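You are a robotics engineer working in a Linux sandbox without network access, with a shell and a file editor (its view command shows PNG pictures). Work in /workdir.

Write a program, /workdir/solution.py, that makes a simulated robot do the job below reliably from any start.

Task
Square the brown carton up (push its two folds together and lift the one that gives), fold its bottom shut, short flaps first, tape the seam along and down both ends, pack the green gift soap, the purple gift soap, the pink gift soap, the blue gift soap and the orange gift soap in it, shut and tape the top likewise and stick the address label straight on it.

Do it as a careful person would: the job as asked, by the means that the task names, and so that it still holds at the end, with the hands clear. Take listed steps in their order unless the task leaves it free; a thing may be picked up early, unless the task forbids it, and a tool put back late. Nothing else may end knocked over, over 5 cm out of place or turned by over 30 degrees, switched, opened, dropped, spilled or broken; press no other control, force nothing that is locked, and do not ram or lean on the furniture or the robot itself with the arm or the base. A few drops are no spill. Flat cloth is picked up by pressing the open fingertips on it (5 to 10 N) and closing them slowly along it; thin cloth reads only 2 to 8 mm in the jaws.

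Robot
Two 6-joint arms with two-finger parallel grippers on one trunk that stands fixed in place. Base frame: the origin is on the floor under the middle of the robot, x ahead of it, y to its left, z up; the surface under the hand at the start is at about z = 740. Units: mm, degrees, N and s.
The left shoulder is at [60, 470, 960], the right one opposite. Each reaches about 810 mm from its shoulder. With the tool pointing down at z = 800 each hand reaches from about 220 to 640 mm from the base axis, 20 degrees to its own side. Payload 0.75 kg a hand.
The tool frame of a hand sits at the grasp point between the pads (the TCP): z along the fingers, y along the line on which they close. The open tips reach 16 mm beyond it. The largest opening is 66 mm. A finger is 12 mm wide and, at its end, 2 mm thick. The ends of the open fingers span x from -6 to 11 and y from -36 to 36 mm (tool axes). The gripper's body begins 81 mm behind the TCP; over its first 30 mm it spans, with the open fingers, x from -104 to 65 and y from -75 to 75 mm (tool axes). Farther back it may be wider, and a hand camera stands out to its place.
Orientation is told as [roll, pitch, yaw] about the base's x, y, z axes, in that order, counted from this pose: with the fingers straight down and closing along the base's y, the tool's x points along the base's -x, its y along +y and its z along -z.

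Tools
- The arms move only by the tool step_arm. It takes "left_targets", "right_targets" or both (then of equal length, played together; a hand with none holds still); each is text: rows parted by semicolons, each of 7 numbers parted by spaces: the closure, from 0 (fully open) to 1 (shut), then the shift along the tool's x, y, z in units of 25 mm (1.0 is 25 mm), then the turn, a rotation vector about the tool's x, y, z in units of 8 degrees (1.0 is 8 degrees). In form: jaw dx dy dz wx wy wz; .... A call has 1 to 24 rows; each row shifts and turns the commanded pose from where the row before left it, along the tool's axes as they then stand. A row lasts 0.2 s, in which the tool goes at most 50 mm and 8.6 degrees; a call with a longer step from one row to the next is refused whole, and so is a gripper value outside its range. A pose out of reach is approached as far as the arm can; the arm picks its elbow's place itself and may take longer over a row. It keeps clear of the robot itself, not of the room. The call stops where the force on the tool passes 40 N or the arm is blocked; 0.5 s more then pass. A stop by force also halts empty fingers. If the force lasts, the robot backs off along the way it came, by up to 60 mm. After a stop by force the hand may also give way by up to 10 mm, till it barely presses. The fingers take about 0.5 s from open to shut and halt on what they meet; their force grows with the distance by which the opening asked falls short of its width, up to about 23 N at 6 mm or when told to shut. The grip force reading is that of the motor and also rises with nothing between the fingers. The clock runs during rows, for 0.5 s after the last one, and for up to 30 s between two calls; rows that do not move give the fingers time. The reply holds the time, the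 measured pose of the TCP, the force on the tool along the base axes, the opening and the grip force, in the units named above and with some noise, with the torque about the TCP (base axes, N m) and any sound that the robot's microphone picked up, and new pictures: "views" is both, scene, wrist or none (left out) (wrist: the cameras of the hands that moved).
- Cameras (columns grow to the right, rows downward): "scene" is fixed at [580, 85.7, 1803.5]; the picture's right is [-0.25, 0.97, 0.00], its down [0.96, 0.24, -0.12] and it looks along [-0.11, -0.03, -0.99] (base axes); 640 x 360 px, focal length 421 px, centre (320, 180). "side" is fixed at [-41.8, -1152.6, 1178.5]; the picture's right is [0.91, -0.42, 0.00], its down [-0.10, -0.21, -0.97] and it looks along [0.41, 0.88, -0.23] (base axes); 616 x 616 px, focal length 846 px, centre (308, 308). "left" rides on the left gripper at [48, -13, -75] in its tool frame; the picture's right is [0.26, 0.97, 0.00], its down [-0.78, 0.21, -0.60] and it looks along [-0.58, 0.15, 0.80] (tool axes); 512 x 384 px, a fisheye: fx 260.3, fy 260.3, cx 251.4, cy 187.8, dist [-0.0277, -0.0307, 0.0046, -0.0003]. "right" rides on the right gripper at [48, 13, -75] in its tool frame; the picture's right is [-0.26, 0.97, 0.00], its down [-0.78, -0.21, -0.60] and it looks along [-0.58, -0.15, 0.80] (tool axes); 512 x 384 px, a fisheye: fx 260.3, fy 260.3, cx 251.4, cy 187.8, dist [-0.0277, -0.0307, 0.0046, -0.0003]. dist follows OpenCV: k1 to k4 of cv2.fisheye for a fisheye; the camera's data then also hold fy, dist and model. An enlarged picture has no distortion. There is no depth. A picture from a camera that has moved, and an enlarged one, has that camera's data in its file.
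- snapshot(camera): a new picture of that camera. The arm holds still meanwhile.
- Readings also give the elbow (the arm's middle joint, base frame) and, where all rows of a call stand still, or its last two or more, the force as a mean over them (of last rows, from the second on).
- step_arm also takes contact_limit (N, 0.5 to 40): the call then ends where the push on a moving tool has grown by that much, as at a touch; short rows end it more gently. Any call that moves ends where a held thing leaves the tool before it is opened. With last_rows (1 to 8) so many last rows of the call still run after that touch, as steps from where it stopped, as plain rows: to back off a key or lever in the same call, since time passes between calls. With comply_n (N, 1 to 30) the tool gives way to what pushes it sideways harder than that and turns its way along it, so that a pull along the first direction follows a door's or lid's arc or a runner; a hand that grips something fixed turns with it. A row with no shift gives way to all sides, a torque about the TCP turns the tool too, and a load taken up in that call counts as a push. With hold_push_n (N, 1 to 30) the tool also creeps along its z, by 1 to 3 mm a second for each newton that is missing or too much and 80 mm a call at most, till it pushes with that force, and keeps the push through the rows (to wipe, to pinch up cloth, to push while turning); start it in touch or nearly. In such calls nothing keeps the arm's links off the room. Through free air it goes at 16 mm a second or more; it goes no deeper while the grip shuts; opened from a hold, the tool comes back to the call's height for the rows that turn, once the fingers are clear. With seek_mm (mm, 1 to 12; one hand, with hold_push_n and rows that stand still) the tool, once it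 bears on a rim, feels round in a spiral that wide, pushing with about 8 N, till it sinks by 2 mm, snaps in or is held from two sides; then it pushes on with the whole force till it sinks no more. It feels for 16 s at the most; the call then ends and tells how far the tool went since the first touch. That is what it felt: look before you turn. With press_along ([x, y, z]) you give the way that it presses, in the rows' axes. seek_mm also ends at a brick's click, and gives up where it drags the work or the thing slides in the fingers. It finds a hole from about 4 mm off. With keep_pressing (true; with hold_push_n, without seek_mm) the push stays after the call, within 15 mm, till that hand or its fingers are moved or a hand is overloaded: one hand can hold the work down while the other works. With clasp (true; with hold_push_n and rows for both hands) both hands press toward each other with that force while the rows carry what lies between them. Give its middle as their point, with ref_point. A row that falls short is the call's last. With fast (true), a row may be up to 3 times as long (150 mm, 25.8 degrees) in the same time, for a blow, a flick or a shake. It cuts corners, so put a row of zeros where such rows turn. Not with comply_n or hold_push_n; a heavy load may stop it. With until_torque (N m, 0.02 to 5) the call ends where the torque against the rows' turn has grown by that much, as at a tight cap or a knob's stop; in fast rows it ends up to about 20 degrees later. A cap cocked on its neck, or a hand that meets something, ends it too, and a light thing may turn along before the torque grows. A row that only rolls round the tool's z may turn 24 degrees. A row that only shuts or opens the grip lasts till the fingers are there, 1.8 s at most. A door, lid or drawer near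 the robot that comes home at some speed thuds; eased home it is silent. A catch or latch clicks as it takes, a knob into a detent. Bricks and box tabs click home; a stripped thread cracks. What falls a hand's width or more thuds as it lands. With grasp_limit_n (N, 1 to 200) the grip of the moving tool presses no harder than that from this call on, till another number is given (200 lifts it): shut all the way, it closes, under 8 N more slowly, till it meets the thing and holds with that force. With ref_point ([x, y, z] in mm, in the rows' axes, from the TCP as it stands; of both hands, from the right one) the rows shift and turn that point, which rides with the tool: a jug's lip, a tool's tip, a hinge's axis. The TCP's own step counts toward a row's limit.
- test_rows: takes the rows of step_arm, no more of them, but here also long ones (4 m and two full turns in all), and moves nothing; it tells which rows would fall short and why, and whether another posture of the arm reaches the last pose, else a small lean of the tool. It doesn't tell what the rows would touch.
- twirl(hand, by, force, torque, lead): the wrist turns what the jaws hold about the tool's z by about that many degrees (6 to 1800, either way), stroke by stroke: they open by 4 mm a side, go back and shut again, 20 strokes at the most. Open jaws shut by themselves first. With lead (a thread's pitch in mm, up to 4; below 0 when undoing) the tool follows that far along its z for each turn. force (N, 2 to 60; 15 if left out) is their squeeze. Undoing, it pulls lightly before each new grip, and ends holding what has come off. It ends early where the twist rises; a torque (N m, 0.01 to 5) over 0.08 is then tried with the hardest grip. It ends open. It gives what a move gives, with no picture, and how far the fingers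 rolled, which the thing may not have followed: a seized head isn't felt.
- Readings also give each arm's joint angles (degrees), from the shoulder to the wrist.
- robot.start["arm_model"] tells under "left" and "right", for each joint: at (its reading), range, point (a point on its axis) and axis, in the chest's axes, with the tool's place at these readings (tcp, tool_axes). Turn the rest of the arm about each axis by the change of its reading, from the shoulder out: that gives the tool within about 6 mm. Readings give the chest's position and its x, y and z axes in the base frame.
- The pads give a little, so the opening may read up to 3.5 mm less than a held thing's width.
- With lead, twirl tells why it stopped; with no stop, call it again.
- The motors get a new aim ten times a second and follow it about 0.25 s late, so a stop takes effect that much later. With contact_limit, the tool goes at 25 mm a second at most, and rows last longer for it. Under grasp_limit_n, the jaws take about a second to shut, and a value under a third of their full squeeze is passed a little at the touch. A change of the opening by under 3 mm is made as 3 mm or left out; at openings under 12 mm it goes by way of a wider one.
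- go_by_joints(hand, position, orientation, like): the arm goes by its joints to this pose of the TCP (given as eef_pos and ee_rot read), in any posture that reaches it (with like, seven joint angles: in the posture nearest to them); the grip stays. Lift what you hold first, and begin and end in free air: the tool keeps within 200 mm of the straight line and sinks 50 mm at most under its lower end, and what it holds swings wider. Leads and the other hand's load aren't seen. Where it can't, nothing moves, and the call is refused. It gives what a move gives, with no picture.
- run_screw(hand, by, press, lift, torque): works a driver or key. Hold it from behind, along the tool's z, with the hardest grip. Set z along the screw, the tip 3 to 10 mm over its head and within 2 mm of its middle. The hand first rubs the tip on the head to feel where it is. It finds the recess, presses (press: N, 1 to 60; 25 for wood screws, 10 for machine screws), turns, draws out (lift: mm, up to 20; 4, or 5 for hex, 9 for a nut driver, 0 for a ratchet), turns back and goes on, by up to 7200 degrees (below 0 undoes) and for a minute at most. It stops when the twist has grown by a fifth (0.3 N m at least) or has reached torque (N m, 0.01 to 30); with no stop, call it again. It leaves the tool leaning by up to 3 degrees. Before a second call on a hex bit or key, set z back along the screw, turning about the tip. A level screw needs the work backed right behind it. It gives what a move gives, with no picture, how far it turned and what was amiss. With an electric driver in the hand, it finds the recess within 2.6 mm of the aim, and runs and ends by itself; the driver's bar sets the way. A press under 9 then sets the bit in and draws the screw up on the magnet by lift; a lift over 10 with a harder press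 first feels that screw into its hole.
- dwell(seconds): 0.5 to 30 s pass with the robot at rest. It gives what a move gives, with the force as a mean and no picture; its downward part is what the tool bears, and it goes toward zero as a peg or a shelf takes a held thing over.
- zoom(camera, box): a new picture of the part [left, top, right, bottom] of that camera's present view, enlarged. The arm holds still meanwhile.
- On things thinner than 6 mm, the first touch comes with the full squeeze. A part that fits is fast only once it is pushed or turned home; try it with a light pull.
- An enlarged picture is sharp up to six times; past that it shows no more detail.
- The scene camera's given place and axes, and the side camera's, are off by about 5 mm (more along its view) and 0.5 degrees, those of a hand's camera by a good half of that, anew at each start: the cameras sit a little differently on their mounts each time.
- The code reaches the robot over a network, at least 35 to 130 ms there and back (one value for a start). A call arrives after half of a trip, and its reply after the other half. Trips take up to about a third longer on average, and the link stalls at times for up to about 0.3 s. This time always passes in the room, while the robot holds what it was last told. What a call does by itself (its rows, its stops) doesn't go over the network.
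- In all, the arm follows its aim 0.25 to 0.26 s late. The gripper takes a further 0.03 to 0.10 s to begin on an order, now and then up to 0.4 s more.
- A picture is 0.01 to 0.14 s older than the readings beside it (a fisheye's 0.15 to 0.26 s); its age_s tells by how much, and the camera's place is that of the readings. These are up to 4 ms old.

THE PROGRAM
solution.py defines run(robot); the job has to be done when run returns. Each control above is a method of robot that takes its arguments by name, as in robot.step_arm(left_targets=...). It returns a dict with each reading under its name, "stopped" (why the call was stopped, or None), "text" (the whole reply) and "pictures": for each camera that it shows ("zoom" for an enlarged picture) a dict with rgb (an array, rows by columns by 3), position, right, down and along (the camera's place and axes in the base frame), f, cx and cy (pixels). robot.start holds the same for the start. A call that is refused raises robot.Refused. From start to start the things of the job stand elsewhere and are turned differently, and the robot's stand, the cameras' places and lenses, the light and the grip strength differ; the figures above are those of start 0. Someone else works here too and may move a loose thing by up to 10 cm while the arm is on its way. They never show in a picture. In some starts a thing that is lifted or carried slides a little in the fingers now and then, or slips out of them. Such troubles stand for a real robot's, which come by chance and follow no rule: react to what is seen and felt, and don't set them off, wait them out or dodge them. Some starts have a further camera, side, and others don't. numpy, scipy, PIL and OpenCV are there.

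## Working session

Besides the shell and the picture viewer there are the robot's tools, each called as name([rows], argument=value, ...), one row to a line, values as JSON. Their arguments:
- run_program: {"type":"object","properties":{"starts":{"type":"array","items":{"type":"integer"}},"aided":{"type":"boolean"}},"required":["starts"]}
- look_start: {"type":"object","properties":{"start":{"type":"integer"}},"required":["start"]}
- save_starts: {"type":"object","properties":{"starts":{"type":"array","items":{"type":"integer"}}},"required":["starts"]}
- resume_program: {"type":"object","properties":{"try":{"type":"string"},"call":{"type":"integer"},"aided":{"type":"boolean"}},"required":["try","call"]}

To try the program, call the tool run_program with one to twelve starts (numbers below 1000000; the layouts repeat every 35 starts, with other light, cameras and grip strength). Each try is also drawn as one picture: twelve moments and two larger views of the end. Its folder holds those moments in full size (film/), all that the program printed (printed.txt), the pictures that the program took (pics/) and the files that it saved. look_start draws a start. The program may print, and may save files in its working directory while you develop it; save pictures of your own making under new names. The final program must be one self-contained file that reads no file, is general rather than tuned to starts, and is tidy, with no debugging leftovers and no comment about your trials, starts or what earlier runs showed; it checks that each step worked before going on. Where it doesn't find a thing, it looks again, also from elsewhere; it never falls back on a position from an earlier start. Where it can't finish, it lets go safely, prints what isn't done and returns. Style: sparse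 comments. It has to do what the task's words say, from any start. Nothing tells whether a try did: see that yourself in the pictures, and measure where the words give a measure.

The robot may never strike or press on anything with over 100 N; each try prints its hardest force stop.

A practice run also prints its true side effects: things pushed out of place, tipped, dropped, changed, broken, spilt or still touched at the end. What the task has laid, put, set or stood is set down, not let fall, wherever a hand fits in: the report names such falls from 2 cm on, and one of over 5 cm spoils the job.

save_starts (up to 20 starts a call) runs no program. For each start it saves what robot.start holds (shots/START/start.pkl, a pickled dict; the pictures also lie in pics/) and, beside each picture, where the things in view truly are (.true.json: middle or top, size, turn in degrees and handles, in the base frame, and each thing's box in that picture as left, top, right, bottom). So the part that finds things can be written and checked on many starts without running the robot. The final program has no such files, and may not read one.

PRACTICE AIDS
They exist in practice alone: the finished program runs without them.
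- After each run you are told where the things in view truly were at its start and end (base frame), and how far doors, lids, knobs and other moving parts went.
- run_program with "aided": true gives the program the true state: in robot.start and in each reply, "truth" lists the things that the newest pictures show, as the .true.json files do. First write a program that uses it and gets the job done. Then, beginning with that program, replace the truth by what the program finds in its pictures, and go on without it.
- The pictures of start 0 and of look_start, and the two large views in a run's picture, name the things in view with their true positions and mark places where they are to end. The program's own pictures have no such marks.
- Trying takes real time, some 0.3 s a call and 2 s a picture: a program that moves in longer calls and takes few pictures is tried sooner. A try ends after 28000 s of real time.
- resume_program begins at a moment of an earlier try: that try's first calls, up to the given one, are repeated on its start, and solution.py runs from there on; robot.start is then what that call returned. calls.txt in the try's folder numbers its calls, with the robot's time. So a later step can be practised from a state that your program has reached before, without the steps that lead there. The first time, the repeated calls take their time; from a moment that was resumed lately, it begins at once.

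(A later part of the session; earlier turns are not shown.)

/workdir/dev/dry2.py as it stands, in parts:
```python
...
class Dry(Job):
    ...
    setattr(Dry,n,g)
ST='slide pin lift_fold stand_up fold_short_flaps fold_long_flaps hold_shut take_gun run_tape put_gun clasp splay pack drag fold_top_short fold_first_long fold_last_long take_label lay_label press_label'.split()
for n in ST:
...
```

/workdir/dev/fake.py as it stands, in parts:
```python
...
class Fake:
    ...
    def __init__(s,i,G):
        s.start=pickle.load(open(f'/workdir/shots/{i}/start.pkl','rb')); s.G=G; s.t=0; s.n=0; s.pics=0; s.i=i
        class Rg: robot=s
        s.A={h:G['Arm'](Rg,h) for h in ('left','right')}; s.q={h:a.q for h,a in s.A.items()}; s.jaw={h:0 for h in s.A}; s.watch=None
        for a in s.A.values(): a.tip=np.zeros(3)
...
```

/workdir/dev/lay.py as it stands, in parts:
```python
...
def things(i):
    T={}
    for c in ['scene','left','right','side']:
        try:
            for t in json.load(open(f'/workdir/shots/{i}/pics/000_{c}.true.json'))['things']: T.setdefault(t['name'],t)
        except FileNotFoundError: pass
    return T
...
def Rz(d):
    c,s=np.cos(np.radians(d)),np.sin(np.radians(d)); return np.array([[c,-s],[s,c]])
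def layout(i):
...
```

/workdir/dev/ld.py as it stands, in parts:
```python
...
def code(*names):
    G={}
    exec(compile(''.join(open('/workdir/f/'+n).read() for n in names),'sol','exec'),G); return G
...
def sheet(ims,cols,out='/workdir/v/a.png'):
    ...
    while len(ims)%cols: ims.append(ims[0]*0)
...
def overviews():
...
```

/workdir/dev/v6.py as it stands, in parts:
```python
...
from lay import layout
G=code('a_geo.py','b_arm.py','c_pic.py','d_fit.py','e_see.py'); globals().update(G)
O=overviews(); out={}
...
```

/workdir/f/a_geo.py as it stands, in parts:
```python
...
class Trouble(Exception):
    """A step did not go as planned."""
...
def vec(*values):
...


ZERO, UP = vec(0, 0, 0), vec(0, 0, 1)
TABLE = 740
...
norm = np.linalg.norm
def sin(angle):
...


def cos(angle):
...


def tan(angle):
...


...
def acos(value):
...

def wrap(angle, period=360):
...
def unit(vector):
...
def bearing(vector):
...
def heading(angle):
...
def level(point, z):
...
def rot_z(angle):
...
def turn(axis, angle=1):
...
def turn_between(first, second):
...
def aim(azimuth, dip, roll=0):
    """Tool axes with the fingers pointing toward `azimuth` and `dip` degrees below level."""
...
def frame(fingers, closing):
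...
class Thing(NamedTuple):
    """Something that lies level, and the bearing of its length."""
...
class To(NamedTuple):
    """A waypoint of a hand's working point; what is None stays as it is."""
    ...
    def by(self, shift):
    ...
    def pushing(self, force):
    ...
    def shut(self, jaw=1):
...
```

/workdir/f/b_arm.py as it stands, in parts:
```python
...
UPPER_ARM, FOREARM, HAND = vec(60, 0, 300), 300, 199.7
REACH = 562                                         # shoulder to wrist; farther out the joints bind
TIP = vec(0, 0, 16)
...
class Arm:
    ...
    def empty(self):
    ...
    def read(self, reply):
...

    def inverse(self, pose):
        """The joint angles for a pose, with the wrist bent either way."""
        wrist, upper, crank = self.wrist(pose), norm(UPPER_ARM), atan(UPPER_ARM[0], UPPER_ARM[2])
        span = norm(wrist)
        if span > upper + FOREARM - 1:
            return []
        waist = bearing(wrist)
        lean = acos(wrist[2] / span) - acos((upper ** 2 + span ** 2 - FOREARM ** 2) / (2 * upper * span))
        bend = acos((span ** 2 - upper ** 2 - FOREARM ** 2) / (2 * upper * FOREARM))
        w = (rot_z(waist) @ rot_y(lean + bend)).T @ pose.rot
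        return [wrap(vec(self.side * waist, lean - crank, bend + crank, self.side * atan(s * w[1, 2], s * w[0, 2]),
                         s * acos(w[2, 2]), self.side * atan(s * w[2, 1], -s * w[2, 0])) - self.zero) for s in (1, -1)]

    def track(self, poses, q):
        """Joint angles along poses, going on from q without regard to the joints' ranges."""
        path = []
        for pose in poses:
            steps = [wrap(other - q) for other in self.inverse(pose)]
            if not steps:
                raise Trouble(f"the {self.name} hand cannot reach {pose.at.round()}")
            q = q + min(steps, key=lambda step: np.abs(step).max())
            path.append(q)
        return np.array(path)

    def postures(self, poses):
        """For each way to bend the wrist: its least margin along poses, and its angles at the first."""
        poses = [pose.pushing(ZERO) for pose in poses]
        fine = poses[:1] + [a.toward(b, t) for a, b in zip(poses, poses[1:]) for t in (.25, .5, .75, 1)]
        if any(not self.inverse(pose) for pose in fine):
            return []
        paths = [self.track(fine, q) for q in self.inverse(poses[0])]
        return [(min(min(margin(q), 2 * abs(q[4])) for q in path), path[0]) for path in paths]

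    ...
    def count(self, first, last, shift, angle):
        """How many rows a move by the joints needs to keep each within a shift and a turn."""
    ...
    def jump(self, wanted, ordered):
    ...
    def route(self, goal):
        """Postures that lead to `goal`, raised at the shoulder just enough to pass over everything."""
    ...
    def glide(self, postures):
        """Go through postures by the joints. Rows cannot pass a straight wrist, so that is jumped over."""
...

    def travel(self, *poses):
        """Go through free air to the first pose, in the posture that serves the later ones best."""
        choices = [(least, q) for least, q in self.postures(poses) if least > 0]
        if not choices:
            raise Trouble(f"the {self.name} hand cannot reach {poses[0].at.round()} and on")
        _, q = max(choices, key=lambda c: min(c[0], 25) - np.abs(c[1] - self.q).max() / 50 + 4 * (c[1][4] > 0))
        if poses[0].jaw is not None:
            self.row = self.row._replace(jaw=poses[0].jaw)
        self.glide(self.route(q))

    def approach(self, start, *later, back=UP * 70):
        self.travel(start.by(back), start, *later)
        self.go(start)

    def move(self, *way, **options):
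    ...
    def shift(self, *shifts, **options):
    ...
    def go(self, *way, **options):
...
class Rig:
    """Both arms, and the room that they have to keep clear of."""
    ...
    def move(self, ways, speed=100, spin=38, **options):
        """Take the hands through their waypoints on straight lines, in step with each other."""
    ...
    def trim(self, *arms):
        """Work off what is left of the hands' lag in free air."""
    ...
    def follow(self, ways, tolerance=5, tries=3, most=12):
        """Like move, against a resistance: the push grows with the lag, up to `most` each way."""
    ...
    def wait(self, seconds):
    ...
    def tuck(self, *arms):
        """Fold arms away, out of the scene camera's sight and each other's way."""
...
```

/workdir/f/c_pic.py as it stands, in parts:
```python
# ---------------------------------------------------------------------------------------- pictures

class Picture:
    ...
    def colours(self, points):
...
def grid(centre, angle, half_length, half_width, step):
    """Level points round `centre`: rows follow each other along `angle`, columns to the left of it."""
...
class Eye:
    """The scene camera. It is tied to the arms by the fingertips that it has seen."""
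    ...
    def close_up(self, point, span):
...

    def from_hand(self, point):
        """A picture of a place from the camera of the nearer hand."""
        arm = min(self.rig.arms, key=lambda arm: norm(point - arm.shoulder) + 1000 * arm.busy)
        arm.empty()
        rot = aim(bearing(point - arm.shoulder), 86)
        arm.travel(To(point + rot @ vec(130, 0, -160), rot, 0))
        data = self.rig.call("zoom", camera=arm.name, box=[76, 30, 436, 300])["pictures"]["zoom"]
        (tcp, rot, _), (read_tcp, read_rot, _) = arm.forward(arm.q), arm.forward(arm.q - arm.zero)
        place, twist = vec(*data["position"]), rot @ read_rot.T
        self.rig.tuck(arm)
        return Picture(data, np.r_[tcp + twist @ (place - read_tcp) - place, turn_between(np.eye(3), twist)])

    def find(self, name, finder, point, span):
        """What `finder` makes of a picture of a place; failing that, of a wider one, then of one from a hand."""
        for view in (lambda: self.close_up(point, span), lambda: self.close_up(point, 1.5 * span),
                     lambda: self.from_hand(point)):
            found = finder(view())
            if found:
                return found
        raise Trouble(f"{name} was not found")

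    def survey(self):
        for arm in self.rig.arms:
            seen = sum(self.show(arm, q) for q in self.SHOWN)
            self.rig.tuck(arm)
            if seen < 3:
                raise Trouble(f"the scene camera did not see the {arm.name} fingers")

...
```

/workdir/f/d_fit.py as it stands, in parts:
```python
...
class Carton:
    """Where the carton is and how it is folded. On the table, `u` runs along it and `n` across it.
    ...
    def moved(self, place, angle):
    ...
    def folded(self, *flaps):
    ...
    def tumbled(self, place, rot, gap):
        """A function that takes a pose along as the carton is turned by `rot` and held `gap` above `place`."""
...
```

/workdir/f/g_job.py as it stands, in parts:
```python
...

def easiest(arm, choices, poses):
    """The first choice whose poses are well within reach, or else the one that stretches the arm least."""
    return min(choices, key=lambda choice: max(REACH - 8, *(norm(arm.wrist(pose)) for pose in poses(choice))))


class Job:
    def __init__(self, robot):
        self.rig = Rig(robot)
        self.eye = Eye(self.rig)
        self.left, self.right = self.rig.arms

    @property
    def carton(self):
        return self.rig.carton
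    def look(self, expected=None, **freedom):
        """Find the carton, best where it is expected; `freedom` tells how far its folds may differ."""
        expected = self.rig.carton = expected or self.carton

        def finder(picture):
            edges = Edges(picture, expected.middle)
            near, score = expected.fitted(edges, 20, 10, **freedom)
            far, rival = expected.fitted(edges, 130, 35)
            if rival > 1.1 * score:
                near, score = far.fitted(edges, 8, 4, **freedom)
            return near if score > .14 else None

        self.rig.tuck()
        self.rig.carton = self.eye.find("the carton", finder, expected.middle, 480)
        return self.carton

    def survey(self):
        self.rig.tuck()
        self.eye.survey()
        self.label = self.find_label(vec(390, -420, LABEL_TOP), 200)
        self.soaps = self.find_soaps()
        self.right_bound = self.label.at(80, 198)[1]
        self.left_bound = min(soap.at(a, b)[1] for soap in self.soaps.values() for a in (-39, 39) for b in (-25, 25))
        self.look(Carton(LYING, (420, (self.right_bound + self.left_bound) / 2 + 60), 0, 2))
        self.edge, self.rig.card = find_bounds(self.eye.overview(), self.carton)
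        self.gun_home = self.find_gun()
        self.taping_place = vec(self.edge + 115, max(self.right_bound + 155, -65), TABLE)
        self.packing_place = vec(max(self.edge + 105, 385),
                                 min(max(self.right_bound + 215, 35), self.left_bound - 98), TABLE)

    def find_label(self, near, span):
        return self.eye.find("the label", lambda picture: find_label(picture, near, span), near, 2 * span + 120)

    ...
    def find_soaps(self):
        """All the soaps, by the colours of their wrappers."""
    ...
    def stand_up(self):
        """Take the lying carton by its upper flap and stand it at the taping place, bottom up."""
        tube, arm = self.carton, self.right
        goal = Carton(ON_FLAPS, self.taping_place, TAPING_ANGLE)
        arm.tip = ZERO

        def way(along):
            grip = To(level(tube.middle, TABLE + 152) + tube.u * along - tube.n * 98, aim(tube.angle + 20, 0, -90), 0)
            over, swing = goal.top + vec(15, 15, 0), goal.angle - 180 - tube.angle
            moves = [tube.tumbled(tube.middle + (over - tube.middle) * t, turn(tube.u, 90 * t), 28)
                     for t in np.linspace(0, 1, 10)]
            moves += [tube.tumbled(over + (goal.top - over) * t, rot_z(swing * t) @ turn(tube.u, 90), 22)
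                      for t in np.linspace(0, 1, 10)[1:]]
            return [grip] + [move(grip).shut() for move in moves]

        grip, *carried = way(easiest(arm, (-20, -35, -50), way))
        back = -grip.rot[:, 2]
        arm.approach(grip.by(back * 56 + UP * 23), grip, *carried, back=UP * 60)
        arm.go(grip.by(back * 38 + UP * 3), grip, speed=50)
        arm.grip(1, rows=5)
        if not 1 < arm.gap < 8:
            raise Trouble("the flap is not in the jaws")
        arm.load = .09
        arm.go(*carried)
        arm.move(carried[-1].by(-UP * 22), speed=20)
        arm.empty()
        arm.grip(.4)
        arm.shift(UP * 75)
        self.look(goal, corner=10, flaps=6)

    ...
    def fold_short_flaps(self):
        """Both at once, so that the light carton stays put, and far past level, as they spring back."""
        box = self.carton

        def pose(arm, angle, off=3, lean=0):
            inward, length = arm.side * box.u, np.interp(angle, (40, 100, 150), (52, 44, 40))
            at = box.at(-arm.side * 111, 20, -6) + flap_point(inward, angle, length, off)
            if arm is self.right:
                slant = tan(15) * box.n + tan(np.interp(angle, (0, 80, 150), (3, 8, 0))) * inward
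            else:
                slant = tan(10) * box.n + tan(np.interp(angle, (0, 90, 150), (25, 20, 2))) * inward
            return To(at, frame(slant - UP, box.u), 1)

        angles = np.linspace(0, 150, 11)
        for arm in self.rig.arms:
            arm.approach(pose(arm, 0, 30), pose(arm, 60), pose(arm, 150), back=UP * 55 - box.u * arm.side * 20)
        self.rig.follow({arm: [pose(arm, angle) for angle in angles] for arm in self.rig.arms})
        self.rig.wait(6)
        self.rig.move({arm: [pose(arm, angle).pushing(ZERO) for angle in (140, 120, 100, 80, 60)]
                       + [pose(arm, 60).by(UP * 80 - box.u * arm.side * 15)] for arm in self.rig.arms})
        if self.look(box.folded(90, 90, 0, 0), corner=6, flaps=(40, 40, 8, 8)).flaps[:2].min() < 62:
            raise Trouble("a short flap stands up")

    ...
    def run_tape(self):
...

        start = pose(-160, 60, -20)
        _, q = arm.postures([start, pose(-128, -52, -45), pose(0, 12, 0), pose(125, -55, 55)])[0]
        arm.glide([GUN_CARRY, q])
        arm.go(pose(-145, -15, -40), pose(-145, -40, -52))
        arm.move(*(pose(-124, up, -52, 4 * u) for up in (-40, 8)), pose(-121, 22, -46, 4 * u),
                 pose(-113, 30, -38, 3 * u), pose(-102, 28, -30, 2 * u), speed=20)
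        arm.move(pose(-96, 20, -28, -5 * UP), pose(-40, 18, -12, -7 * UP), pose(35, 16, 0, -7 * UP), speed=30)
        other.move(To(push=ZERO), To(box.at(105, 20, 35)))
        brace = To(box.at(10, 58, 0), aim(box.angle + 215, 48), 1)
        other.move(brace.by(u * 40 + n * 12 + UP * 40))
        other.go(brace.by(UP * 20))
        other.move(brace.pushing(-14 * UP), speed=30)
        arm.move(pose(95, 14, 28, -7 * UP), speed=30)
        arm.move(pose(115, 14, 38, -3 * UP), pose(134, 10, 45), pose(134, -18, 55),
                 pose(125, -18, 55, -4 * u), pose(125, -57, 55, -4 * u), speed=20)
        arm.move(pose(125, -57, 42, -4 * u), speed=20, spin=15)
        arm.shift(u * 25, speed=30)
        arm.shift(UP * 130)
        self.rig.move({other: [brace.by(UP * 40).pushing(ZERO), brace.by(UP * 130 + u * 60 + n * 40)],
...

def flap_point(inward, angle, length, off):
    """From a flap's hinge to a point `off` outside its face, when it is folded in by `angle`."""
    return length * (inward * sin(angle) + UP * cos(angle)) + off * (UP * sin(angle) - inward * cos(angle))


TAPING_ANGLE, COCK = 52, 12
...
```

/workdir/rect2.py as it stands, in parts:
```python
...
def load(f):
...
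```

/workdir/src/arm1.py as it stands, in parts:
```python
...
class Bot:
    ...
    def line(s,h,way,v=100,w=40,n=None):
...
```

```bash
cd /workdir; ls runs/103_start20 runs/103_start20/pics | tail -22; python3 - <<'E'
import pickle
S=pickle.load(open('runs/103_start20/state.pkl','rb'))
T=S['log'][694]['truth']
for k,v in T.items():
    if 'soap' in k and 'green' not in k: continue
    print(k,{a:b for a,b in v.items() if a not in('name','box','boxes','t')})
E
```

```text
pics
printed.txt
solution.py
state.pkl

runs/103_start20/pics:
749_zoom.json
749_zoom.png
759_zoom.json
759_zoom.png
761_zoom.json
761_zoom.png
763_zoom.json
763_zoom.png
765_zoom.json
765_zoom.png
769_zoom.json
769_zoom.png
771_zoom.json
771_zoom.png
772_zoom.json
772_zoom.png
brown carton {'centre': [432.0, 2.0, 787.0], 'size': [220.0, 91.0, 4.0], 'yaw': -21.0, 'tilt': 90, 'foot_top_z': [742.0, 833.0]}
green gift soap {'centre': [429.0, -123.0, 762.0], 'size': [78.0, 50.0, 30.0], 'yaw': 47.0, 'tilt': 0, 'foot_top_z': [747.0, 777.0]}
inside {'top': [398.0, -69.0, 748.0], 'size': [208.0, 138.0], 'yaw': -38.0}
address label {'centre': [387.0, -107.0, 836.0], 'size': [76.0, 114.0, 0.0], 'yaw': -112.0, 'tilt': 0, 'foot_top_z': [835.0, 837.0]}
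back bottom flap {'centre': [396.0, -107.0, 742.0], 'handles': [[440.0, -92.0, 742.0]], 'moves': 'turns', 'axis': [0.94, -0.35, 0.0], 'pivot': [382.0, -143.0, 742.0], 'now': 90.0, 'shut_open': [90.0, 0.0]}
right bottom flap {'centre': [457.0, -118.0, 745.0], 'handles': [[448.0, -81.0, 745.0]], 'moves': 'turns', 'axis': [0.59, 0.8, 0.0], 'pivot': [488.0, -140.0, 746.0], 'now': 89.7, 'shut_open': [90.0, 0.0]}
front bottom flap {'centre': [419.0, -33.0, 742.0], 'handles': [[375.0, -49.0, 742.0]], 'moves': 'turns', 'axis': [-0.94, 0.35, 0.0], 'pivot': [432.0, 2.0, 742.0], 'now': 90.0, 'shut_open': [90.0, 0.0]}
back wall {'centre': [382.0, -143.0, 787.0], 'moves': 'turns', 'axis': [0.0, 0.0, -1.0], 'pivot': [486.0, -180.0, 787.0], 'now': 91.9, 'shut_open': [90.0, 0.0]}
left bottom flap {'centre': [339.0, -43.0, 745.0], 'handles': [[359.0, -75.0, 745.0]], 'moves': 'turns', 'axis': [-0.32, -0.95, 0.0], 'pivot': [303.0, -31.0, 746.0], 'now': 89.7, 'shut_open': [90.0, 0.0]}
right wall {'centre': [512.0, -110.0, 787.0], 'moves': 'turns', 'axis': [0.0, 0.0, -1.0], 'pivot': [535.0, -38.0, 787.0], 'now': 88.1, 'shut_open': [90.0, 0.0]}
left wall {'centre': [303.0, -31.0, 787.0], 'moves': 'turns', 'axis': [0.0, 0.0, -1.0], 'pivot': [280.0, -102.0, 787.0], 'now': 88.1, 'shut_open': [90.0, 0.0]}
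red tape gun {'centre': [447.0, -302.0, 778.0], 'size': [307.0, 125.0, 58.0], 'yaw': 3.0, 'tilt': 0, 'foot_top_z': [749.0, 807.0], 'handles': [[355.0, -323.0, 778.0]]}
back top flap {'centre': [396.0, -107.0, 833.0], 'handles': [[407.0, -80.0, 833.0]], 'moves': 'turns', 'axis': [-0.94, 0.35, 0.0], 'pivot': [382.0, -143.0, 833.0], 'now': 90.2, 'shut_open': [90.0, 0.0]}
tape board {'centre': [450.0, -371.0, 744.0], 'size': [260.0, 340.0, 9.0], 'yaw': -89.0, 'tilt': 0, 'foot_top_z': [740.0, 749.0]}
label feeder {'centre': [398.0, -438.0, 786.0], 'size': [120.0, 118.0, 75.0], 'yaw': -89.0, 'tilt': 0, 'foot_top_z': [749.0, 824.0]}
right top flap {'centre': [476.0, -98.0, 829.0], 'handles': [[448.0, -88.0, 829.0]], 'moves': 'turns', 'axis': [-0.32, -0.95, 0.0], 'pivot': [512.0, -110.0, 829.0], 'now': 89.9, 'shut_open': [90.0, 0.0]}
left top flap {'centre': [339.0, -43.0, 829.0], 'handles': [[367.0, -53.0, 829.0]], 'moves': 'turns', 'axis': [0.32, 0.95, 0.0], 'pivot': [303.0, -31.0, 829.0], 'now': 89.9, 'shut_open': [90.0, 0.0]}
front top flap {'centre': [419.0, -33.0, 833.0], 'handles': [[408.0, -61.0, 833.0]], 'moves': 'turns', 'axis': [0.94, -0.35, 0.0], 'pivot': [432.0, 2.0, 833.0], 'now': 90.2, 'shut_open': [90.0, 0.0]}
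carton leaflet {'centre': [733.0, -10.0, 873.0], 'size': [420.0, 193.0, 265.0], 'yaw': -90.0, 'tilt': 0, 'foot_top_z': [740.0, 1005.0]}
rag rug {'centre': [912.0, -247.0, 769.0], 'corners': [[889.0, -67.0, 923.0], [886.0, -424.0, 616.0], [944.0, -434.0, 673.0], [926.0, -64.0, 604.0]], 'top_z': 967.0, 'own_corners': [[942.0, -428.0, 573.0], [926.0, -64.0, 604.0], [924.0, -71.0, 566.0], [883.0, -419.0, 583.0]], 'lies_open': 0.1}
```

```bash
cd /workdir; python3 - <<'E'
import re
def sub(f,a,b,n=1):
    s=open(f).read(); assert s.count(a)>=1,(f,a); s=s.replace(a,b) if n==0 else s.replace(a,b,n); open(f,'w').write(s)
B='f/b_arm.py'
sub(B,"REACH = 562 ","REACH = 558 ")
sub(B,'''    def inverse(self, pose):''','''    def eased(self, pose):
        """The pose, with the hand leant back about its working point as far as the arm's reach asks."""
        wrist, point = self.wrist(pose), pose.at - self.shoulder
        if norm(wrist) <= REACH:
            return pose
        hand, distance = norm(point - wrist), norm(point)
        lean = (acos(unit(point - wrist) @ unit(point))
                - acos((hand ** 2 + distance ** 2 - REACH ** 2) / (2 * hand * distance)))
        return pose._replace(rot=turn(unit(np.cross(wrist, point)), -min(lean, 35)) @ pose.rot)

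    def inverse(self, pose):''')
sub(B,"steps = [wrap(other - q) for other in self.inverse(pose)]","steps = [wrap(other - q) for other in self.inverse(self.eased(pose))]")
sub(B,'''        if any(not self.inverse(pose) for pose in fine):
            return []
        paths = [self.track(fine, q) for q in self.inverse(poses[0])]''','''        if any(not self.inverse(self.eased(pose)) for pose in fine):
            return []
        paths = [self.track(fine, q) for q in self.inverse(self.eased(poses[0]))]''')
C='f/c_pic.py'
sub(C,'''    def from_hand(self, point):
        """A picture of a place from the camera of the nearer hand."""
        arm = min(self.rig.arms, key=lambda arm: norm(point - arm.shoulder) + 1000 * arm.busy)
        arm.empty()
        rot = aim(bearing(point - arm.shoulder), 86)
        arm.travel(To(point + rot @ vec(130, 0, -160), rot, 0))
        data''','''    def glance(self, arm):
        """A picture of what lies before a hand's fingers."""
        data''')
sub(C,'''        self.rig.tuck(arm)
        return Picture(data, np.r_[tcp + twist @ (place - read_tcp) - place, turn_between(np.eye(3), twist)])
''','''        return Picture(data, np.r_[tcp + twist @ (place - read_tcp) - place, turn_between(np.eye(3), twist)])

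    def from_hand(self, point):
        arm = min(self.rig.arms, key=lambda arm: norm(point - arm.shoulder) + 1000 * arm.busy)
        rot = aim(bearing(point - arm.shoulder), 86)
        arm.empty()
        arm.travel(To(point + rot @ vec(130, 0, -160), rot, 0))
        arm.grip(0, rows=1)
        picture = self.glance(arm)
        self.rig.tuck(arm)
        return picture
''')
G='f/g_job.py'
sub(G,'''        self.rig.tuck()
        self.eye.survey()''','''        for arm in self.rig.arms:
            drawn_in = arm.q + vec(0, -12, 12, 0, 0, 0)
            arm.jump(drawn_in, drawn_in)
        self.rig.tuck()
        self.eye.survey()''')
sub(G,'''        self.taping_place = vec(self.edge + 115, max(self.right_bound + 155, -65), TABLE)
        self.packing_place = vec(max(self.edge + 105, 385),
                                 min(max(self.right_bound + 215, 35), self.left_bound - 98), TABLE)
''','''        ahead, beside_gun = max(self.edge + 102, 395), self.right_bound + 215
        self.taping_place = vec(ahead, max(self.right_bound + 142, -50), TABLE)
        self.turning_place = vec(ahead, max(beside_gun, min(35, self.left_bound - 205)), TABLE)
        self.packing_place = vec(ahead, min(max(beside_gun, 35), self.left_bound - 98), TABLE)
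''')
s=open(G).read()
a=s.index('        tube, arm = self.carton, self.right\n'); b=s.index('        back = -grip.rot[:, 2]')
s=s[:a]+'''        tube, arm = self.carton, self.left
        goal = Carton(ON_FLAPS, self.taping_place, TAPING_ANGLE)
        arm.tip = ZERO
        grip = To(level(tube.middle, TABLE + 152) + tube.u * 45 - tube.n * 98, aim(tube.angle - 20, 0, 90), 0)
        carried = [tube.tumbled(tube.middle + (goal.top - tube.middle) * t ** 2,
                                rot_z((goal.angle - tube.angle) * t ** 2) @ turn(tube.u, 90 * t), 24)(grip).shut()
                   for t in np.linspace(0, 1, 13)]
'''+s[b:]
s=s.replace("arm.move(carried[-1].by(-UP * 22), speed=20)","arm.move(carried[-1].by(-UP * 24), speed=20)")
s=s.replace('''        box = self.carton

        def pose(arm, angle, off=3, lean=0):''','''        box = self.carton
        across = max(20, (norm((box.top - self.right.shoulder)[:2]) - 500) / 3)

        def pose(arm, angle, off=3):''').replace("box.at(-arm.side * 111, 20, -6)","box.at(-arm.side * 111, across, -6)")
a=s.index('\n\ndef flap_point')
tail=s[a:]; s=s[:a]
open(G,'w').write(s+'\n')
open('f/h_job.py','w').write('''    # ----------------------------------------------------------------------------- turning it over

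    def turn_over(self):
        if self.carton.stance == ON_FLAPS:
            self.clasp(Carton(ON_END, self.turning_place, 90), self.carton.middle - self.carton.u * 15, 0)
        self.clasp(Carton(STANDING, self.turning_place, 90), self.carton.middle - self.carton.u * 24, 90)

    def clasp(self, goal, middle, roll):
        """Roll the carton by a quarter turn between the right hand's open tips and the left hand's shut ones."""
        box = self.carton

        def pose(arm, part, gap=None, back=0):
            swing = (goal.angle - box.angle) * part
            at = middle - arm.side * box.n * (78 + back)
            way = To(at, turn(box.n, roll) @ aim(box.angle, 13), 0)
            if gap is not None:
                way = box.tumbled(box.top + (goal.top - box.top) * part, rot_z(swing) @ turn(box.n, -90 * part), gap)(way)
            if arm is self.right:
                return way
            square = box.angle + swing + 180
            return To(way.at, aim(square + np.clip(wrap(bearing(way.at - arm.shoulder) - square), -25, 25), 13), 1)

        def carry(arm):
            steps = [(0, None)] + [(part, 22) for part in np.linspace(0, 1, 13)] + [(1, -1)]
            return [pose(arm, part, gap).pushing(7 * arm.side * heading(box.angle + (goal.angle - box.angle) * part))
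                    for part, gap in steps]

        for arm in self.rig.arms:
            arm.approach(pose(arm, 0, back=40), *carry(arm), back=UP * 90)
        self.rig.move({arm: [pose(arm, 0, back=10)] for arm in self.rig.arms})
        self.rig.trim(*self.rig.arms)
        self.rig.move({arm: carry(arm)[:1] for arm in self.rig.arms}, speed=25)
        self.rig.move({arm: carry(arm)[1:] for arm in self.rig.arms}, speed=55, spin=20)
        self.rig.move({arm: [pose(arm, 1, -1, 3).pushing(ZERO), pose(arm, 1, 5, 22)] for arm in self.rig.arms}, speed=40)
        self.rig.move({arm: [pose(arm, 1, 110, 40)] for arm in self.rig.arms})
        self.look(goal, corner=4, flaps=8)

    def drag(self, place, angle):
        """Slide the open carton by its near short flap."""
        box, arm = self.carton, self.left
        goal = box.moved(place, angle)
        if norm(goal.top - box.top) < 12 and abs(goal.angle - box.angle) < 5:
            return
        arm.tip = ZERO
        way = [To(box.at(LONG, 0, 36) * (1 - t) + goal.at(LONG, 0, 36) * t,
                  aim(box.angle + (goal.angle - box.angle) * t + 180, 80)) for t in np.linspace(0, 1, 7)]
        arm.approach(way[0].by(UP * 75).shut(.35), *way, back=UP * 20)
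        arm.go(way[0])
        arm.grip(1, rows=4, grasp_limit_n=200)
        if not 1 < arm.gap < 8:
            raise Trouble("the flap is not in the jaws")
        arm.move(*way[1:], speed=50, spin=15)
        self.rig.follow({arm: way[-1:]}, tolerance=2.5)
        arm.move(To(jaw=.35, push=ZERO), To(), To())
        arm.shift(UP * 80)
        arm.empty()
        self.look(goal, flaps=10)

    def splay(self):
        """Break in the creases of the long flaps, which are too stiff to fold without shifting the carton."""
        box = self.carton

        def pose(arm, stage, length=44):
            out = np.interp(stage, range(4), (0, 62, -20, 10) if arm is self.left else (0, 58, 30, 30))
            swing = turn(box.u, -arm.side * out)
            return To(box.at(45, -arm.side * SHORT, -2) + swing @ UP * length, swing @ aim(box.angle - 90, dips[arm]))

        def bend(first, last):
            self.rig.move({arm: [pose(arm, stage) for stage in np.linspace(first, last, 9)[1:]]
                           for arm in self.rig.arms}, spin=20)

        dips = {}
        for arm in self.rig.arms:
            arm.tip = ZERO
            for dips[arm] in (86, 78, 70, 66):
                if max(norm(arm.wrist(pose(arm, stage))) for stage in range(3)) < REACH:
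                    break
            arm.approach(pose(arm, 0, 115).shut(.3), *(pose(arm, stage / 2) for stage in range(5)), back=UP * 20)
        self.rig.move({arm: [pose(arm, 0)] for arm in self.rig.arms})
        self.rig.trim(*self.rig.arms)
        self.rig.move({arm: [To(jaw=1)] * 4 for arm in self.rig.arms}, grasp_limit_n=200)
        if not all(1 < arm.gap < 8 for arm in self.rig.arms):
            raise Trouble("a flap is not in the jaws")
        for stage in range(3):
            bend(stage, stage + 1)
            self.rig.wait(2 if stage < 2 else .5)
        self.rig.move({arm: [To(jaw=.45)] * 3 + [pose(arm, 3, 115)] for arm in self.rig.arms})
        for arm in self.rig.arms:
            arm.shift(UP * 40)
            arm.empty()
        self.look(box.folded(0, 0, -10, -32), flaps=(8, 8, 20, 20))

    # ------------------------------------------------------------------------------------- packing

    def pack(self, colour):
        box, arm = self.carton, self.left
        along, lean, rise = SLOTS[colour]
        soap = self.find_soap(colour)
        arm.tip = ZERO

        def above(z, dip=75):
            return To(level(box.at(along, -22, 0), z), turn(box.n, lean) @ aim(box.angle + 180, dip))

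        way = [above(955, 60), above(892, 73), above(830 + rise)]
        grip, dip = self.soap_grip(soap, way)
        arm.approach(grip.by(UP * 85), grip, grip.by(UP * 175), *way, back=UP * 30)
        self.eye.glance(arm)
        arm.go(grip.by(UP * 35))
        arm.go(grip, speed=50)
        arm.grip(1, rows=6, grasp_limit_n=12)
        if not 43 < arm.gap < 55:
            raise Trouble(f"the {colour} soap is not in the jaws")
        arm.load = .11
        arm.move(grip.by(UP * 45).shut(), grip.by(UP * 175).shut(), way[0], speed=150)
        self.rig.trim(arm)
        self.eye.glance(arm)
        arm.move(*way[1:])
        arm.move(above(753 + rise + 29 * cos(lean) + 25 * sin(abs(lean)) + 39 * sin(75 - dip)), speed=50)
        if not 43 < arm.gap < 55:
            raise Trouble(f"the {colour} soap slipped")
        arm.grip(.11)
        arm.empty()
        arm.tip = ZERO
        arm.move(To(arm.goal.at - arm.rot[:, 2] * 20), *way[1::-1])
        self.eye.glance(arm)
        arm.empty()
        self.look(flaps=8)

    def find_soap(self, colour):
        """The soap that lies nearest to where this one was seen last."""
        def finder(picture):
            others = [soap.middle for name, soap in self.soaps.items() if name != colour]
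            soaps = [soap for soap in find_soaps(picture, near, 150)
                     if all(norm(soap.middle - other) > 12 for other in others)]
            return min(soaps, key=lambda soap: norm(soap.middle - near), default=None)

        near = self.soaps[colour].middle
        self.rig.tuck()
        self.soaps[colour] = self.eye.find(f"the {colour} soap", finder, near, 320)
        return self.soaps[colour]

    def soap_grip(self, soap, way):
        """The most upright grip across the soap that the arm can reach and carry on from."""
        def pose(azimuth, dip, side):
            return To(soap.at(0, 0, -2), aim(azimuth, dip) @ turn(vec(1, 0, 0), side), 0)

        def cost(choice):
            grip = pose(*choice)
            return 10 * max(norm(arm.wrist(grip)) - REACH, 0) - choice[1] + 2 * abs(choice[2]) + 15 * grip.rot[1, 2]

        arm = self.left
        for choice in sorted(product((soap.angle, soap.angle + 180), (75, 68, 62, 56), (0, 8, -8, 15, -15, 22, -22)),
                             key=cost):
            grip = pose(*choice)
            if any(least > 8 for least, _ in arm.postures([grip.by(UP * 115), grip, grip.by(UP * 175), *way])):
                return grip, choice[1]
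        raise Trouble("a soap is out of reach")

    # ---------------------------------------------------------------------------- folding the top

    def fold_top(self):
        self.hold_top_short()
        self.fold_first_long()
        self.fold_last_long()

    def on_short_flap(self, arm, angle, across, roll=0):
        box, inward = self.carton, arm.side * self.carton.u
        length = np.interp(angle, (40, 98), (48, 58 if arm is self.right else 38))
        at = (box.at(-arm.side * LONG, across, -6)
              + flap_point(inward, max(angle, 0), length, np.interp(angle, (-20, 0, 90), (25, 8, 2))))
        if arm is self.left:
            return To(at, aim(box.angle - 90, 40, roll), 0)
        return To(at, frame(tan(15) * box.n + tan(np.interp(angle, (0, 80), (3, 8))) * inward - UP, box.u), 1)

    def hold_top_short(self):
        """The soaps stop the short flaps at level, so they have to be held; the left hand is astride a long flap."""
        self.left.tip, pose, sides = vec(0, -33, 16), self.on_short_flap, ((self.left, 44), (self.right, 25))
        for arm, across in sides:
            arm.approach(pose(arm, -20, across), *(pose(arm, angle, across) for angle in (0, 50, 98)),
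                         pose(arm, 98, -30, 40), back=UP * 80)
        self.rig.follow({arm: [pose(arm, angle, across) for angle in np.linspace(0, 98, 7)] for arm, across in sides})
        self.right.move(pose(self.right, 93, 25).pushing(ZERO), pose(self.right, 93, -20),
                        pose(self.right, 102, -20).pushing(-15 * UP))

    def fold_first_long(self):
        """Slide the left hand inward: its outer finger takes the long flap down over the short ones."""
        box, arm = self.carton, self.left

        def over(angle):
            up = 62 * cos(angle)
            roll = 90 - acos(min((up + 2) / 50.6, .9))
            return To(box.at(74 - 42 * sin(roll), 74 - 62 * sin(angle), up), aim(box.angle - 90, 40, roll))

        self.rig.follow({arm: [self.on_short_flap(arm, 95, *place) for place in (
            (46, 25), (46, 50), (40, 65), (25, 65), (10, 65), (-3, 65))]}, tolerance=6, tries=2)
        arm.tip = vec(0, 33, 16)
        self.rig.follow({arm: [over(angle) for angle in (50, 60, 70, 80, 89)]}, tolerance=6, tries=2)
        arm.move(To(rot=aim(box.angle - 90, 40, -20), push=-5 * UP), To(box.at(45, 42, 2)), speed=60)
        arm.empty()
        start = arm.goal.at
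        arm.move(*(To(start + (box.at(45, 42, 0) - start) * t, jaw=t) for t in np.linspace(0, 1, 7)[1:]))
        arm.move(To(rot=aim(box.angle - 90, 45), push=-16 * UP))

    def fold_last_long(self):
        box, arm = self.carton, self.right

        def pose(angle, off=3):
            at = box.at(45, -77, -2) + flap_point(box.n, angle, np.interp(angle, (30, 85), (60, 48)), off)
            return To(at, aim(box.angle + 30, 38), 1)

        arm.shift(UP * 20, UP * 100)
        arm.approach(pose(-32, 20), pose(85), back=UP * 80 - box.u * 20)
        self.rig.follow({arm: [pose(angle) for angle in (-30, -15, 0, 15, 30, 45, 60, 75, 86)]}, tolerance=6)
        self.rig.wait(5)
        self.rig.move({self.left: [To(box.at(55, 55, 30), push=ZERO), To(box.at(60, 70, 70)), To(), To(box.at(90, 70, 105))],
                       arm: [pose(angle).pushing(ZERO) for angle in (80, 60, 40)]
                       + [pose(40).by(UP * 55 - (box.n + box.u) * 40)]})
        if self.look(box.folded(70, 70, 50, 50), flaps=(15, 15, 25, 25)).flaps[2:].min() < 33:
            raise Trouble("a long flap stands up")

    # ----------------------------------------------------------------------------------- labelling

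    def stick_label(self):
        self.take_label()
        self.lay_label()
        self.press_label()

    def take_label(self):
        """Pinch the corner that juts out over the feeder, and peel the label off."""
        label, arm = self.find_label(self.label.middle, 120), self.right
        arm.tip = ZERO
        grip = To(label.at(*LABEL_GRIP, 2), frame(aim(label.angle + 75, 14)[:, 2], UP), .65)
        arm.approach(grip.by(-50 * grip.rot[:, 2]), grip, back=UP * 130)
        arm.go(grip, speed=40)
        arm.grip(1, rows=5, grasp_limit_n=200)
        arm.shift(UP * 20, UP * 50 - heading(label.angle) * 10, speed=30)
        arm.shift(UP * 100)
        self.eye.glance(arm)

    def lay_label(self):
        """Lay it beside the seam, far end first, and hold that end down while the jaws let go."""
        box, arm, other = self.carton, self.right, self.left
        at = Thing(box.at(0, LABEL_ACROSS, 14), box.angle - 90).at(*LABEL_GRIP)
        laid = To(at, turn(box.n, -10) @ frame(aim(box.angle - 15, 14)[:, 2], UP))
        pin = To(box.at(-25, LABEL_ACROSS, 0), aim(bearing(box.top - other.shoulder) - 4, 46), 1)
        other.travel(pin.by(UP * 90 + box.n * 70), pin)
        arm.go(laid.by(UP * 130))
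        arm.go(laid.by(UP * 35))
        self.eye.close_up(box.top, 300)
        arm.go(laid.by(UP * 14), laid, speed=30)
        other.go(pin.by(UP * 30))
        other.move(pin.pushing(-8 * UP), speed=30)
        arm.grip(.85)
        arm.shift(-50 * arm.rot[:, 2], speed=25)
        arm.shift(UP * 110)
        other.shift(UP * 40, UP * 50 + box.n * 70)
        arm.empty()
        self.look()

    def press_label(self):
        box, arm = self.carton, self.right
        label = self.find_label(box.at(0, LABEL_ACROSS, 1), 70, box.angle - 90)
        dabs = [To(label.at(along, across), aim(box.angle, 72), 1) for along, across in (
            (0, 0), (0, 26), (-44, 26), (-44, 0), (-44, -24), (0, -24), (44, -24), (44, 0), (44, 26))]
        arm.approach(dabs[0].by(UP * 15), *dabs, back=UP * 90)
        for dab in dabs:
            arm.move(dab.by(UP * 10), dab.pushing(-7 * UP), To(), dab.by(UP * 10).pushing(ZERO), speed=50)
        arm.shift(UP * 90)
        self.look()
'''+tail+'''SLOTS = dict(zip(WRAPPERS, ((-52, -20, 0), (52, 20, 0), (0, 0, 0), (-50, -18, 30), (50, 18, 30))))
LABEL_GRIP, LABEL_ACROSS = (-49, -24), -32
''')
sub(G,'''    def find_label(self, near, span):
        return self.eye.find("the label", lambda picture: find_label(picture, near, span), near, 2 * span + 120)''','''    def find_label(self, near, span, angle=0):
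        return self.eye.find("the label", lambda picture: find_label(picture, near, span, angle), near, 2 * span + 120)''')
E
cat > dev/dry_extra.py <<'E'
STEPS='survey square stand_up fold_bottom tape turn_over'.split()+[lambda j:j.drag(j.packing_place,90),'splay']+[(lambda j,c=c:j.pack(c)) for c in WRAPPERS]+[lambda j:j.drag(j.taping_place,TAPING_ANGLE),'fold_top','tape','stick_label']
Dry.find_soap=lambda s,c:s.soaps[c]
Dry.find_label=lambda s,near,span,angle=0:Thing(vec(*s.L['label'],824),s.L.get('lyaw',-90)+90) if angle==0 else Thing(near,angle)
Eye.glance=lambda *a:None
_eased=Arm.eased
def eased(s,p):
    q=_eased(s,p)
    if q is not p and sys._getframe(2).f_code.co_name=='track' and sys._getframe(3).f_code.co_name!='track' and 'postures' not in [sys._getframe(k).f_code.co_name for k in (3,4)]:
        k=(j.stage,s.name[0]); LEAN[k]=max(LEAN.get(k,0),norm(turn_between(p.rot,q.rot)))
    return q
Arm.eased=eased; LEAN={}
E
sed -i "s/fold_top_short/hold_top_short/; s/^    print(i,f't{r.t:.0f}'.*/    print(i,f't{r.t:.0f}',('\\\\n  ' if V else ' ').join(bad),'|',*[f'{k[0][:9]}.{k[1]}{v:.0f}' for k,v in LEAN.items() if v>4],msg); LEAN.clear()/" dev/dry2.py; cd dev; time python3 dry2.py 20 33 28
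```

```text
20 t803 pack.l:card-5 | FAIL lay_label: the right wrist cannot turn that way
33 t722 splay.r:s0 | FAIL run_tape: the left wrist cannot turn that way
28 t831 .r:m3 put_gun.r:m2 clasp.r:m3 take_label.r:m3 | FAIL lay_label: the right wrist cannot turn that way
real	0m11.940s
user	0m11.639s
sys	0m0.143s
```

```bash
cd /workdir; python3 - <<'E'
def sub(f,a,b,n=1):
    s=open(f).read(); assert s.count(a)>=1,(f,a); s=s.replace(a,b) if n==0 else s.replace(a,b,n); open(f,'w').write(s)
sub('f/h_job.py','''        arm.go(laid.by(UP * 130))
        arm.go(laid.by(UP * 35))
''','''        arm.approach(laid.by(UP * 35), laid, back=UP * 95)
''')
sub('f/h_job.py','''        arm.shift(UP * 100)
        self.eye.glance(arm)
''','''        arm.held = np.array([(label.at(a, b) - grip.at) @ grip.rot for a in (-57, 57) for b in (-38, 38)])
        arm.shift(UP * 100)
        self.eye.glance(arm)
''')
E
cat >> dev/dry_extra.py <<'E'
if '-q' in sys.argv:
    _play=Rig.play
    def play(s,paths,**k):
        if j.stage in os.environ.get('S','').split(): print(j.stage,*[f'{a.name[0]} {p[-1][0].round()}' for a,p in paths.items()],sys._getframe(2).f_lineno)
        _play(s,paths,**k)
    Rig.play=play
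E
cd dev; S="hold_shut run_tape" python3 dry2.py -q 33 | grep -E " l |FAIL" | uniq | tail -22 | cut -c1-150;  S="hold_shut run_tape" python3 dry2.py -q 20 | grep -E " l |FAIL|\|" | uniq | tail -16 | cut -c1-150; S="splay" python3 dry2.py -q 33 | uniq | head -14 | cut -c1-150
```

```text
hold_shut l [ 61.   1. 113. -31.  30.  45.] 381
hold_shut l [ 61.   3. 116. -36.  26.  50.] 482
hold_shut l [ 61.   4. 117. -40.  24.  55.] 482
hold_shut l [ 61.   6. 118. -44.  22.  59.] 482
hold_shut l [ 61.   7. 119. -48.  21.  63.] 482
hold_shut l [ 61.   7. 120. -50.  20.  65.] 381
run_tape l [ 59.   0. 121. -37.  23.  50.] 381
run_tape l [ 30.  17.  97.  47.  55. -87.] 381
run_tape l [ 32.  25.  88.  46.  54. -85.] 381
run_tape l [ 32.  26.  90.  48.  51. -88.] 381
run_tape l [ 26.   9.  90.  42.  68. -79.] r [52. 15. 57. -0. 60.  1.] 1186
hold_shut l [ -49.  -45.  122.  144.  -14. -136.] 374
hold_shut l [ 61.   6. 118. -44.  22.  59.] 374
hold_shut l [ 61.   8. 120. -51.  20.  67.] 381
hold_shut l [ 61.  11. 121. -63.  17.  80.] 482
hold_shut l [ 61.  13. 122. -72.  16.  89.] 482
hold_shut l [ 61.  15. 123. -82.  15.  99.] 482
hold_shut l [ 61.  17. 123. -88.  15. 106.] 482
hold_shut l [ 61.  18. 123. -92.  15. 109.] 381
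run_tape l [ 59.  10. 126. -74.  14.  89.] 381
run_tape l [  30.   24.  102. -125.  -47.   81.] 381
33 t722 splay.r:s0 | FAIL run_tape: the left wrist cannot turn that way
run_tape l [ 41.  31.  77.  43.  51. -73.] 381
run_tape l [ 41.  33.  79.  44.  49. -76.] 381
run_tape l [ 36.  15.  82.  39.  63. -69.] r [47.  1. 75.  5. 57. -6.] 1186
hold_shut l [ 68.  16. 103. -43.  30.  62.] 374
hold_shut l [ 68.  18. 104. -47.  28.  67.] 381
hold_shut l [ 68.  21. 106. -53.  25.  74.] 482
hold_shut l [ 68.  22. 107. -58.  24.  79.] 482
hold_shut l [ 68.  24. 107. -63.  22.  84.] 482
hold_shut l [ 68.  26. 107. -66.  22.  88.] 482
hold_shut l [ 68.  26. 108. -68.  21.  90.] 381
run_tape l [ 67.  19. 112. -60.  22.  80.] 381
run_tape l [ 40.  29.  93.  52.  43. -88.] 381
run_tape l [ 41.  37.  82.  50.  44. -84.] 381
run_tape l [ 41.  39.  82.  52.  42. -87.] 381
run_tape l [ 36.  18.  92.  44.  53. -79.] r [47. -1. 92.  6. 43. -8.] 1186
20 t880 pack.l:card-5 lay_label.r:deck-1 | 
splay l [-16. -25. 111. -40. -14.  32.] 374
splay l [45. 12. 92. -3. 73. 46.] 374
splay l [45. 13. 95. -3. 69. 46.] 381
splay r [ 66.  37.  57. -23.  72.  69.] 374
splay r [ 66.  38.  57. -23.  72.  70.] 381
splay l [ 45.  18. 101.  -3.  57.  47.] r [ 66.  44.  60. -24.  67.  73.] 1287
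splay l [ 45.  18. 101.  -3.  57.  47.] r [ 66.  44.  60. -24.  67.  73.] 1289
splay l [ 15.  22. 132.  94.  57. -62.] r [ 54.  29. 114. -18. -25.  88.] 1277
splay l [ 52.  30.  85. -16.  79.  56.] r [ 60.  28.  96. -20.  20.  83.] 1277
splay l [ 41.  14. 109.   7.  48.  37.] r [ 60.  28.  96. -20.  20.  83.] 1277
splay l [ 39.   7. 104.   6.  60.  37.] r [ 57.  17. 100. -13.  26.  73.] 1295
splay l [39.  5. 99.  6. 67. 38.] 381
splay r [ 57.  14.  96. -10.  32.  70.] 381
splay l [-50. -45. 122.   6.  67.  38.] r [-50. -45. 122. -10.  32.  70.] 17
```

```bash
cd /workdir; cat > dev/ed.py <<'E'
import os; os.chdir('/workdir')
def sub(f,a,b,n=1):
    if '/' not in f: f=[ 'f/'+x for x in sorted(os.listdir('f')) if x.startswith(f) and x.endswith('.py')][0]
    s=open(f).read(); assert s.count(a)>=1,(f,a)
    assert n!=1 or s.count(a)==1,('many',f,a)
    open(f,'w').write(s.replace(a,b))
def cut(f,a,b,new):
    "replace from a up to (not including) b"
    f=[ 'f/'+x for x in sorted(os.listdir('f')) if x.startswith(f) and x.endswith('.py')][0]
    s=open(f).read(); i=s.index(a); j=s.index(b,i+1) if b else len(s); open(f,'w').write(s[:i]+new+s[j:])
E
cd dev; python3 - <<'E'
from ed import *
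cut('b','    def travel(self','    def approach','''    def posture(self, *poses):
        """The joint angles for the first pose that serve the later ones best."""
        choices = [(least, q) for least, q in self.postures(poses) if least > 0]
        if not choices:
            raise Trouble(f"the {self.name} hand cannot reach {poses[0].at.round()} and on")
        return max(choices, key=lambda c: min(c[0], 25) - np.abs(c[1] - self.q).max() / 50 + 4 * (c[1][4] > 0))[1]

    def travel(self, *poses):
        if poses[0].jaw is not None:
            self.row = self.row._replace(jaw=poses[0].jaw)
        self.glide(self.route(self.posture(*poses)))

''')
sub('g','''        other.move(To(push=ZERO), To(box.at(105, 20, 35)))
        brace = To(box.at(10, 58, 0), aim(box.angle + 215, 48), 1)
        other.move(brace.by(u * 40 + n * 12 + UP * 40))
''','''        other.move(To(push=ZERO), To(box.at(105, 20, 45)), To(jaw=1))
        brace = To(box.at(10, 58, 0), aim(box.angle + 215, 48), 1)
        other.glide([other.posture(brace.by(u * 40 + n * 12 + UP * 45), brace)])
''')
sub('h','''box.at(45, -arm.side * SHORT, -2) + swing @ UP * length, swing @ aim(box.angle - 90, dips[arm]))''','''box.at(75, -arm.side * SHORT, -2) + swing @ UP * length, swing @ aim(box.angle - 90, 88))''')
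sub('h','''        dips = {}
''','')
sub('h','''            for dips[arm] in (86, 78, 70, 66):
                if max(norm(arm.wrist(pose(arm, stage))) for stage in range(3)) < REACH:
                    break
''','')
cut('g','def easiest','class Job','')
E
cat > all.sh <<'E'
#!/bin/bash
cd /workdir/dev; export OMP_NUM_THREADS=1
python3 dry2.py $(seq 0 17) > /tmp/d1.txt 2>&1 & python3 dry2.py $(seq 18 34) > /tmp/d2.txt 2>&1; wait; cat /tmp/d1.txt /tmp/d2.txt | cut -c1-260
E
chmod +x all.sh; time ./all.sh
```

```text
0 t904  | 
1 t917 run_tape.r:card-34 pack.l:card-12 take_label.r:deck-6 lay_label.r:deck-1 | 
2 t885 pack.l:card-45 lay_label.r:deck-1 | 
3 t896 run_tape.r:card-14 lay_label.r:deck-1 | 
4 t879 lay_label.r:deck-1 | 
5 t882  | 
6 t910 pack.l:card-11 | 
7 t865 lay_label.r:deck-1 | 
8 t879 lay_label.r:deck-1 | 
9 t908  | 
10 t911 lay_label.r:deck-1 | 
11 t879  | 
12 t909 lay_label.r:deck-1 | 
13 t911 lay_label.r:deck-1 | 
14 t884 run_tape.r:card3 | 
15 t906 run_tape.r:card-40 pack.l:card-51 lay_label.r:deck-1 | 
16 t876 run_tape.r:card-40 take_label.r:deck-1 lay_label.r:deck-1 | 
17 t872 lay_label.r:deck-1 | 
18 t882 run_tape.r:card-22 take_label.r:deck-4 lay_label.r:deck-1 | 
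19 t872  | 
20 t882 pack.l:card-5 lay_label.r:deck-1 | 
21 t903 lay_label.r:deck-1 | 
22 t886 pack.l:card-64 | 
23 t875 run_tape.r:card4 lay_label.r:deck-1 | 
24 t883 run_tape.r:card-26 take_label.r:deck-17 lay_label.r:deck-1 | 
25 t880 run_tape.r:card-40 pack.l:card-4 lay_label.r:deck-1 | 
26 t879 lay_label.r:deck-1 | 
27 t912 pin.l:deck-3 lift_fold.l:deck-6 run_tape.r:card-54 lay_label.r:deck-1 | 
28 t912 .r:m3 put_gun.r:m2 clasp.r:m3 take_label.r:m3 | 
29 t905 pin.l:deck-17 lift_fold.l:deck-20 stand_up.l:deck-16 run_tape.r:card-19 clasp.l:card-4 take_label.r:deck-13 lay_label.r:deck-1 | 
30 t884 run_tape.r:card-40 lay_label.r:deck-1 | 
31 t881 pack.l:card-33 lay_label.r:deck-1 | 
32 t898 pin.l:deck-8 lift_fold.l:deck-7 run_tape.r:card-110 take_label.r:deck-12 lay_label.r:deck-1 | 
33 t875  | 
34 t913 lay_label.r:deck-1 | 
real	1m17.537s
user	2m25.961s
sys	0m0.241s
```

```bash
cd /workdir/dev; python3 - <<'E'
from lay import *
import pickle
B=pickle.load(open('bounds.pkl','rb'))
for i in range(35):
    T=things(i); L=layout(i); t=T.get('carton leaflet')
    if t:
        c=np.array(t['centre'][:2]); a=t['yaw']%180-90; f=c-Rz(a)@[96.5,0]
        print(i,'foot',f.round(),a,'est',B[i][1][:2].round(),B[i][2],'Y0',round(L['label'][1]+196),t['size'])
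    else: print(i,end=' ')
E
```

```text
0 1 2 3 4 5 6 7 8 9 10 11 12 13 14 15 16 17 18 19 20 21 22 23 24 25 26 27 28 29 30 31 32 33 34 
```

```bash
cd /workdir/dev; python3 - <<'E'
from ld import *
from lay import *
G=code('a_geo.py','b_arm.py','c_pic.py','d_fit.py','e_see.py'); globals().update(G)
B=pickle.load(open('bounds.pkl','rb')); ims=[]
for i in (27,29,32,34,33,15):
    d=pickle.load(open(f'/workdir/shots/{i}/start.pkl','rb'))['pictures']['scene']; O=overviews() if i==27 else O
    d=O.get(i,d); p=Picture(d); pts=grid(vec(500,0,740),0,330,450,2); im=p.colours(pts).astype(np.uint8)[::-1,::-1].copy()
    E,c,a=B[i]; T=Thing(vec(*c),a)
    f=lambda q:(int((450-q[1])/2),int((830-q[0])/2))
    cv2.line(im,f(T.at(0,-210)),f(T.at(0,210)),(255,0,0),1); cv2.line(im,f((E,-400)),f((E,400)),(0,0,255),1); cv2.putText(im,str(i),(5,20),0,.7,(255,255,0),2); ims.append(im)
sheet(ims,3)
E
```

```text
(no output)
```

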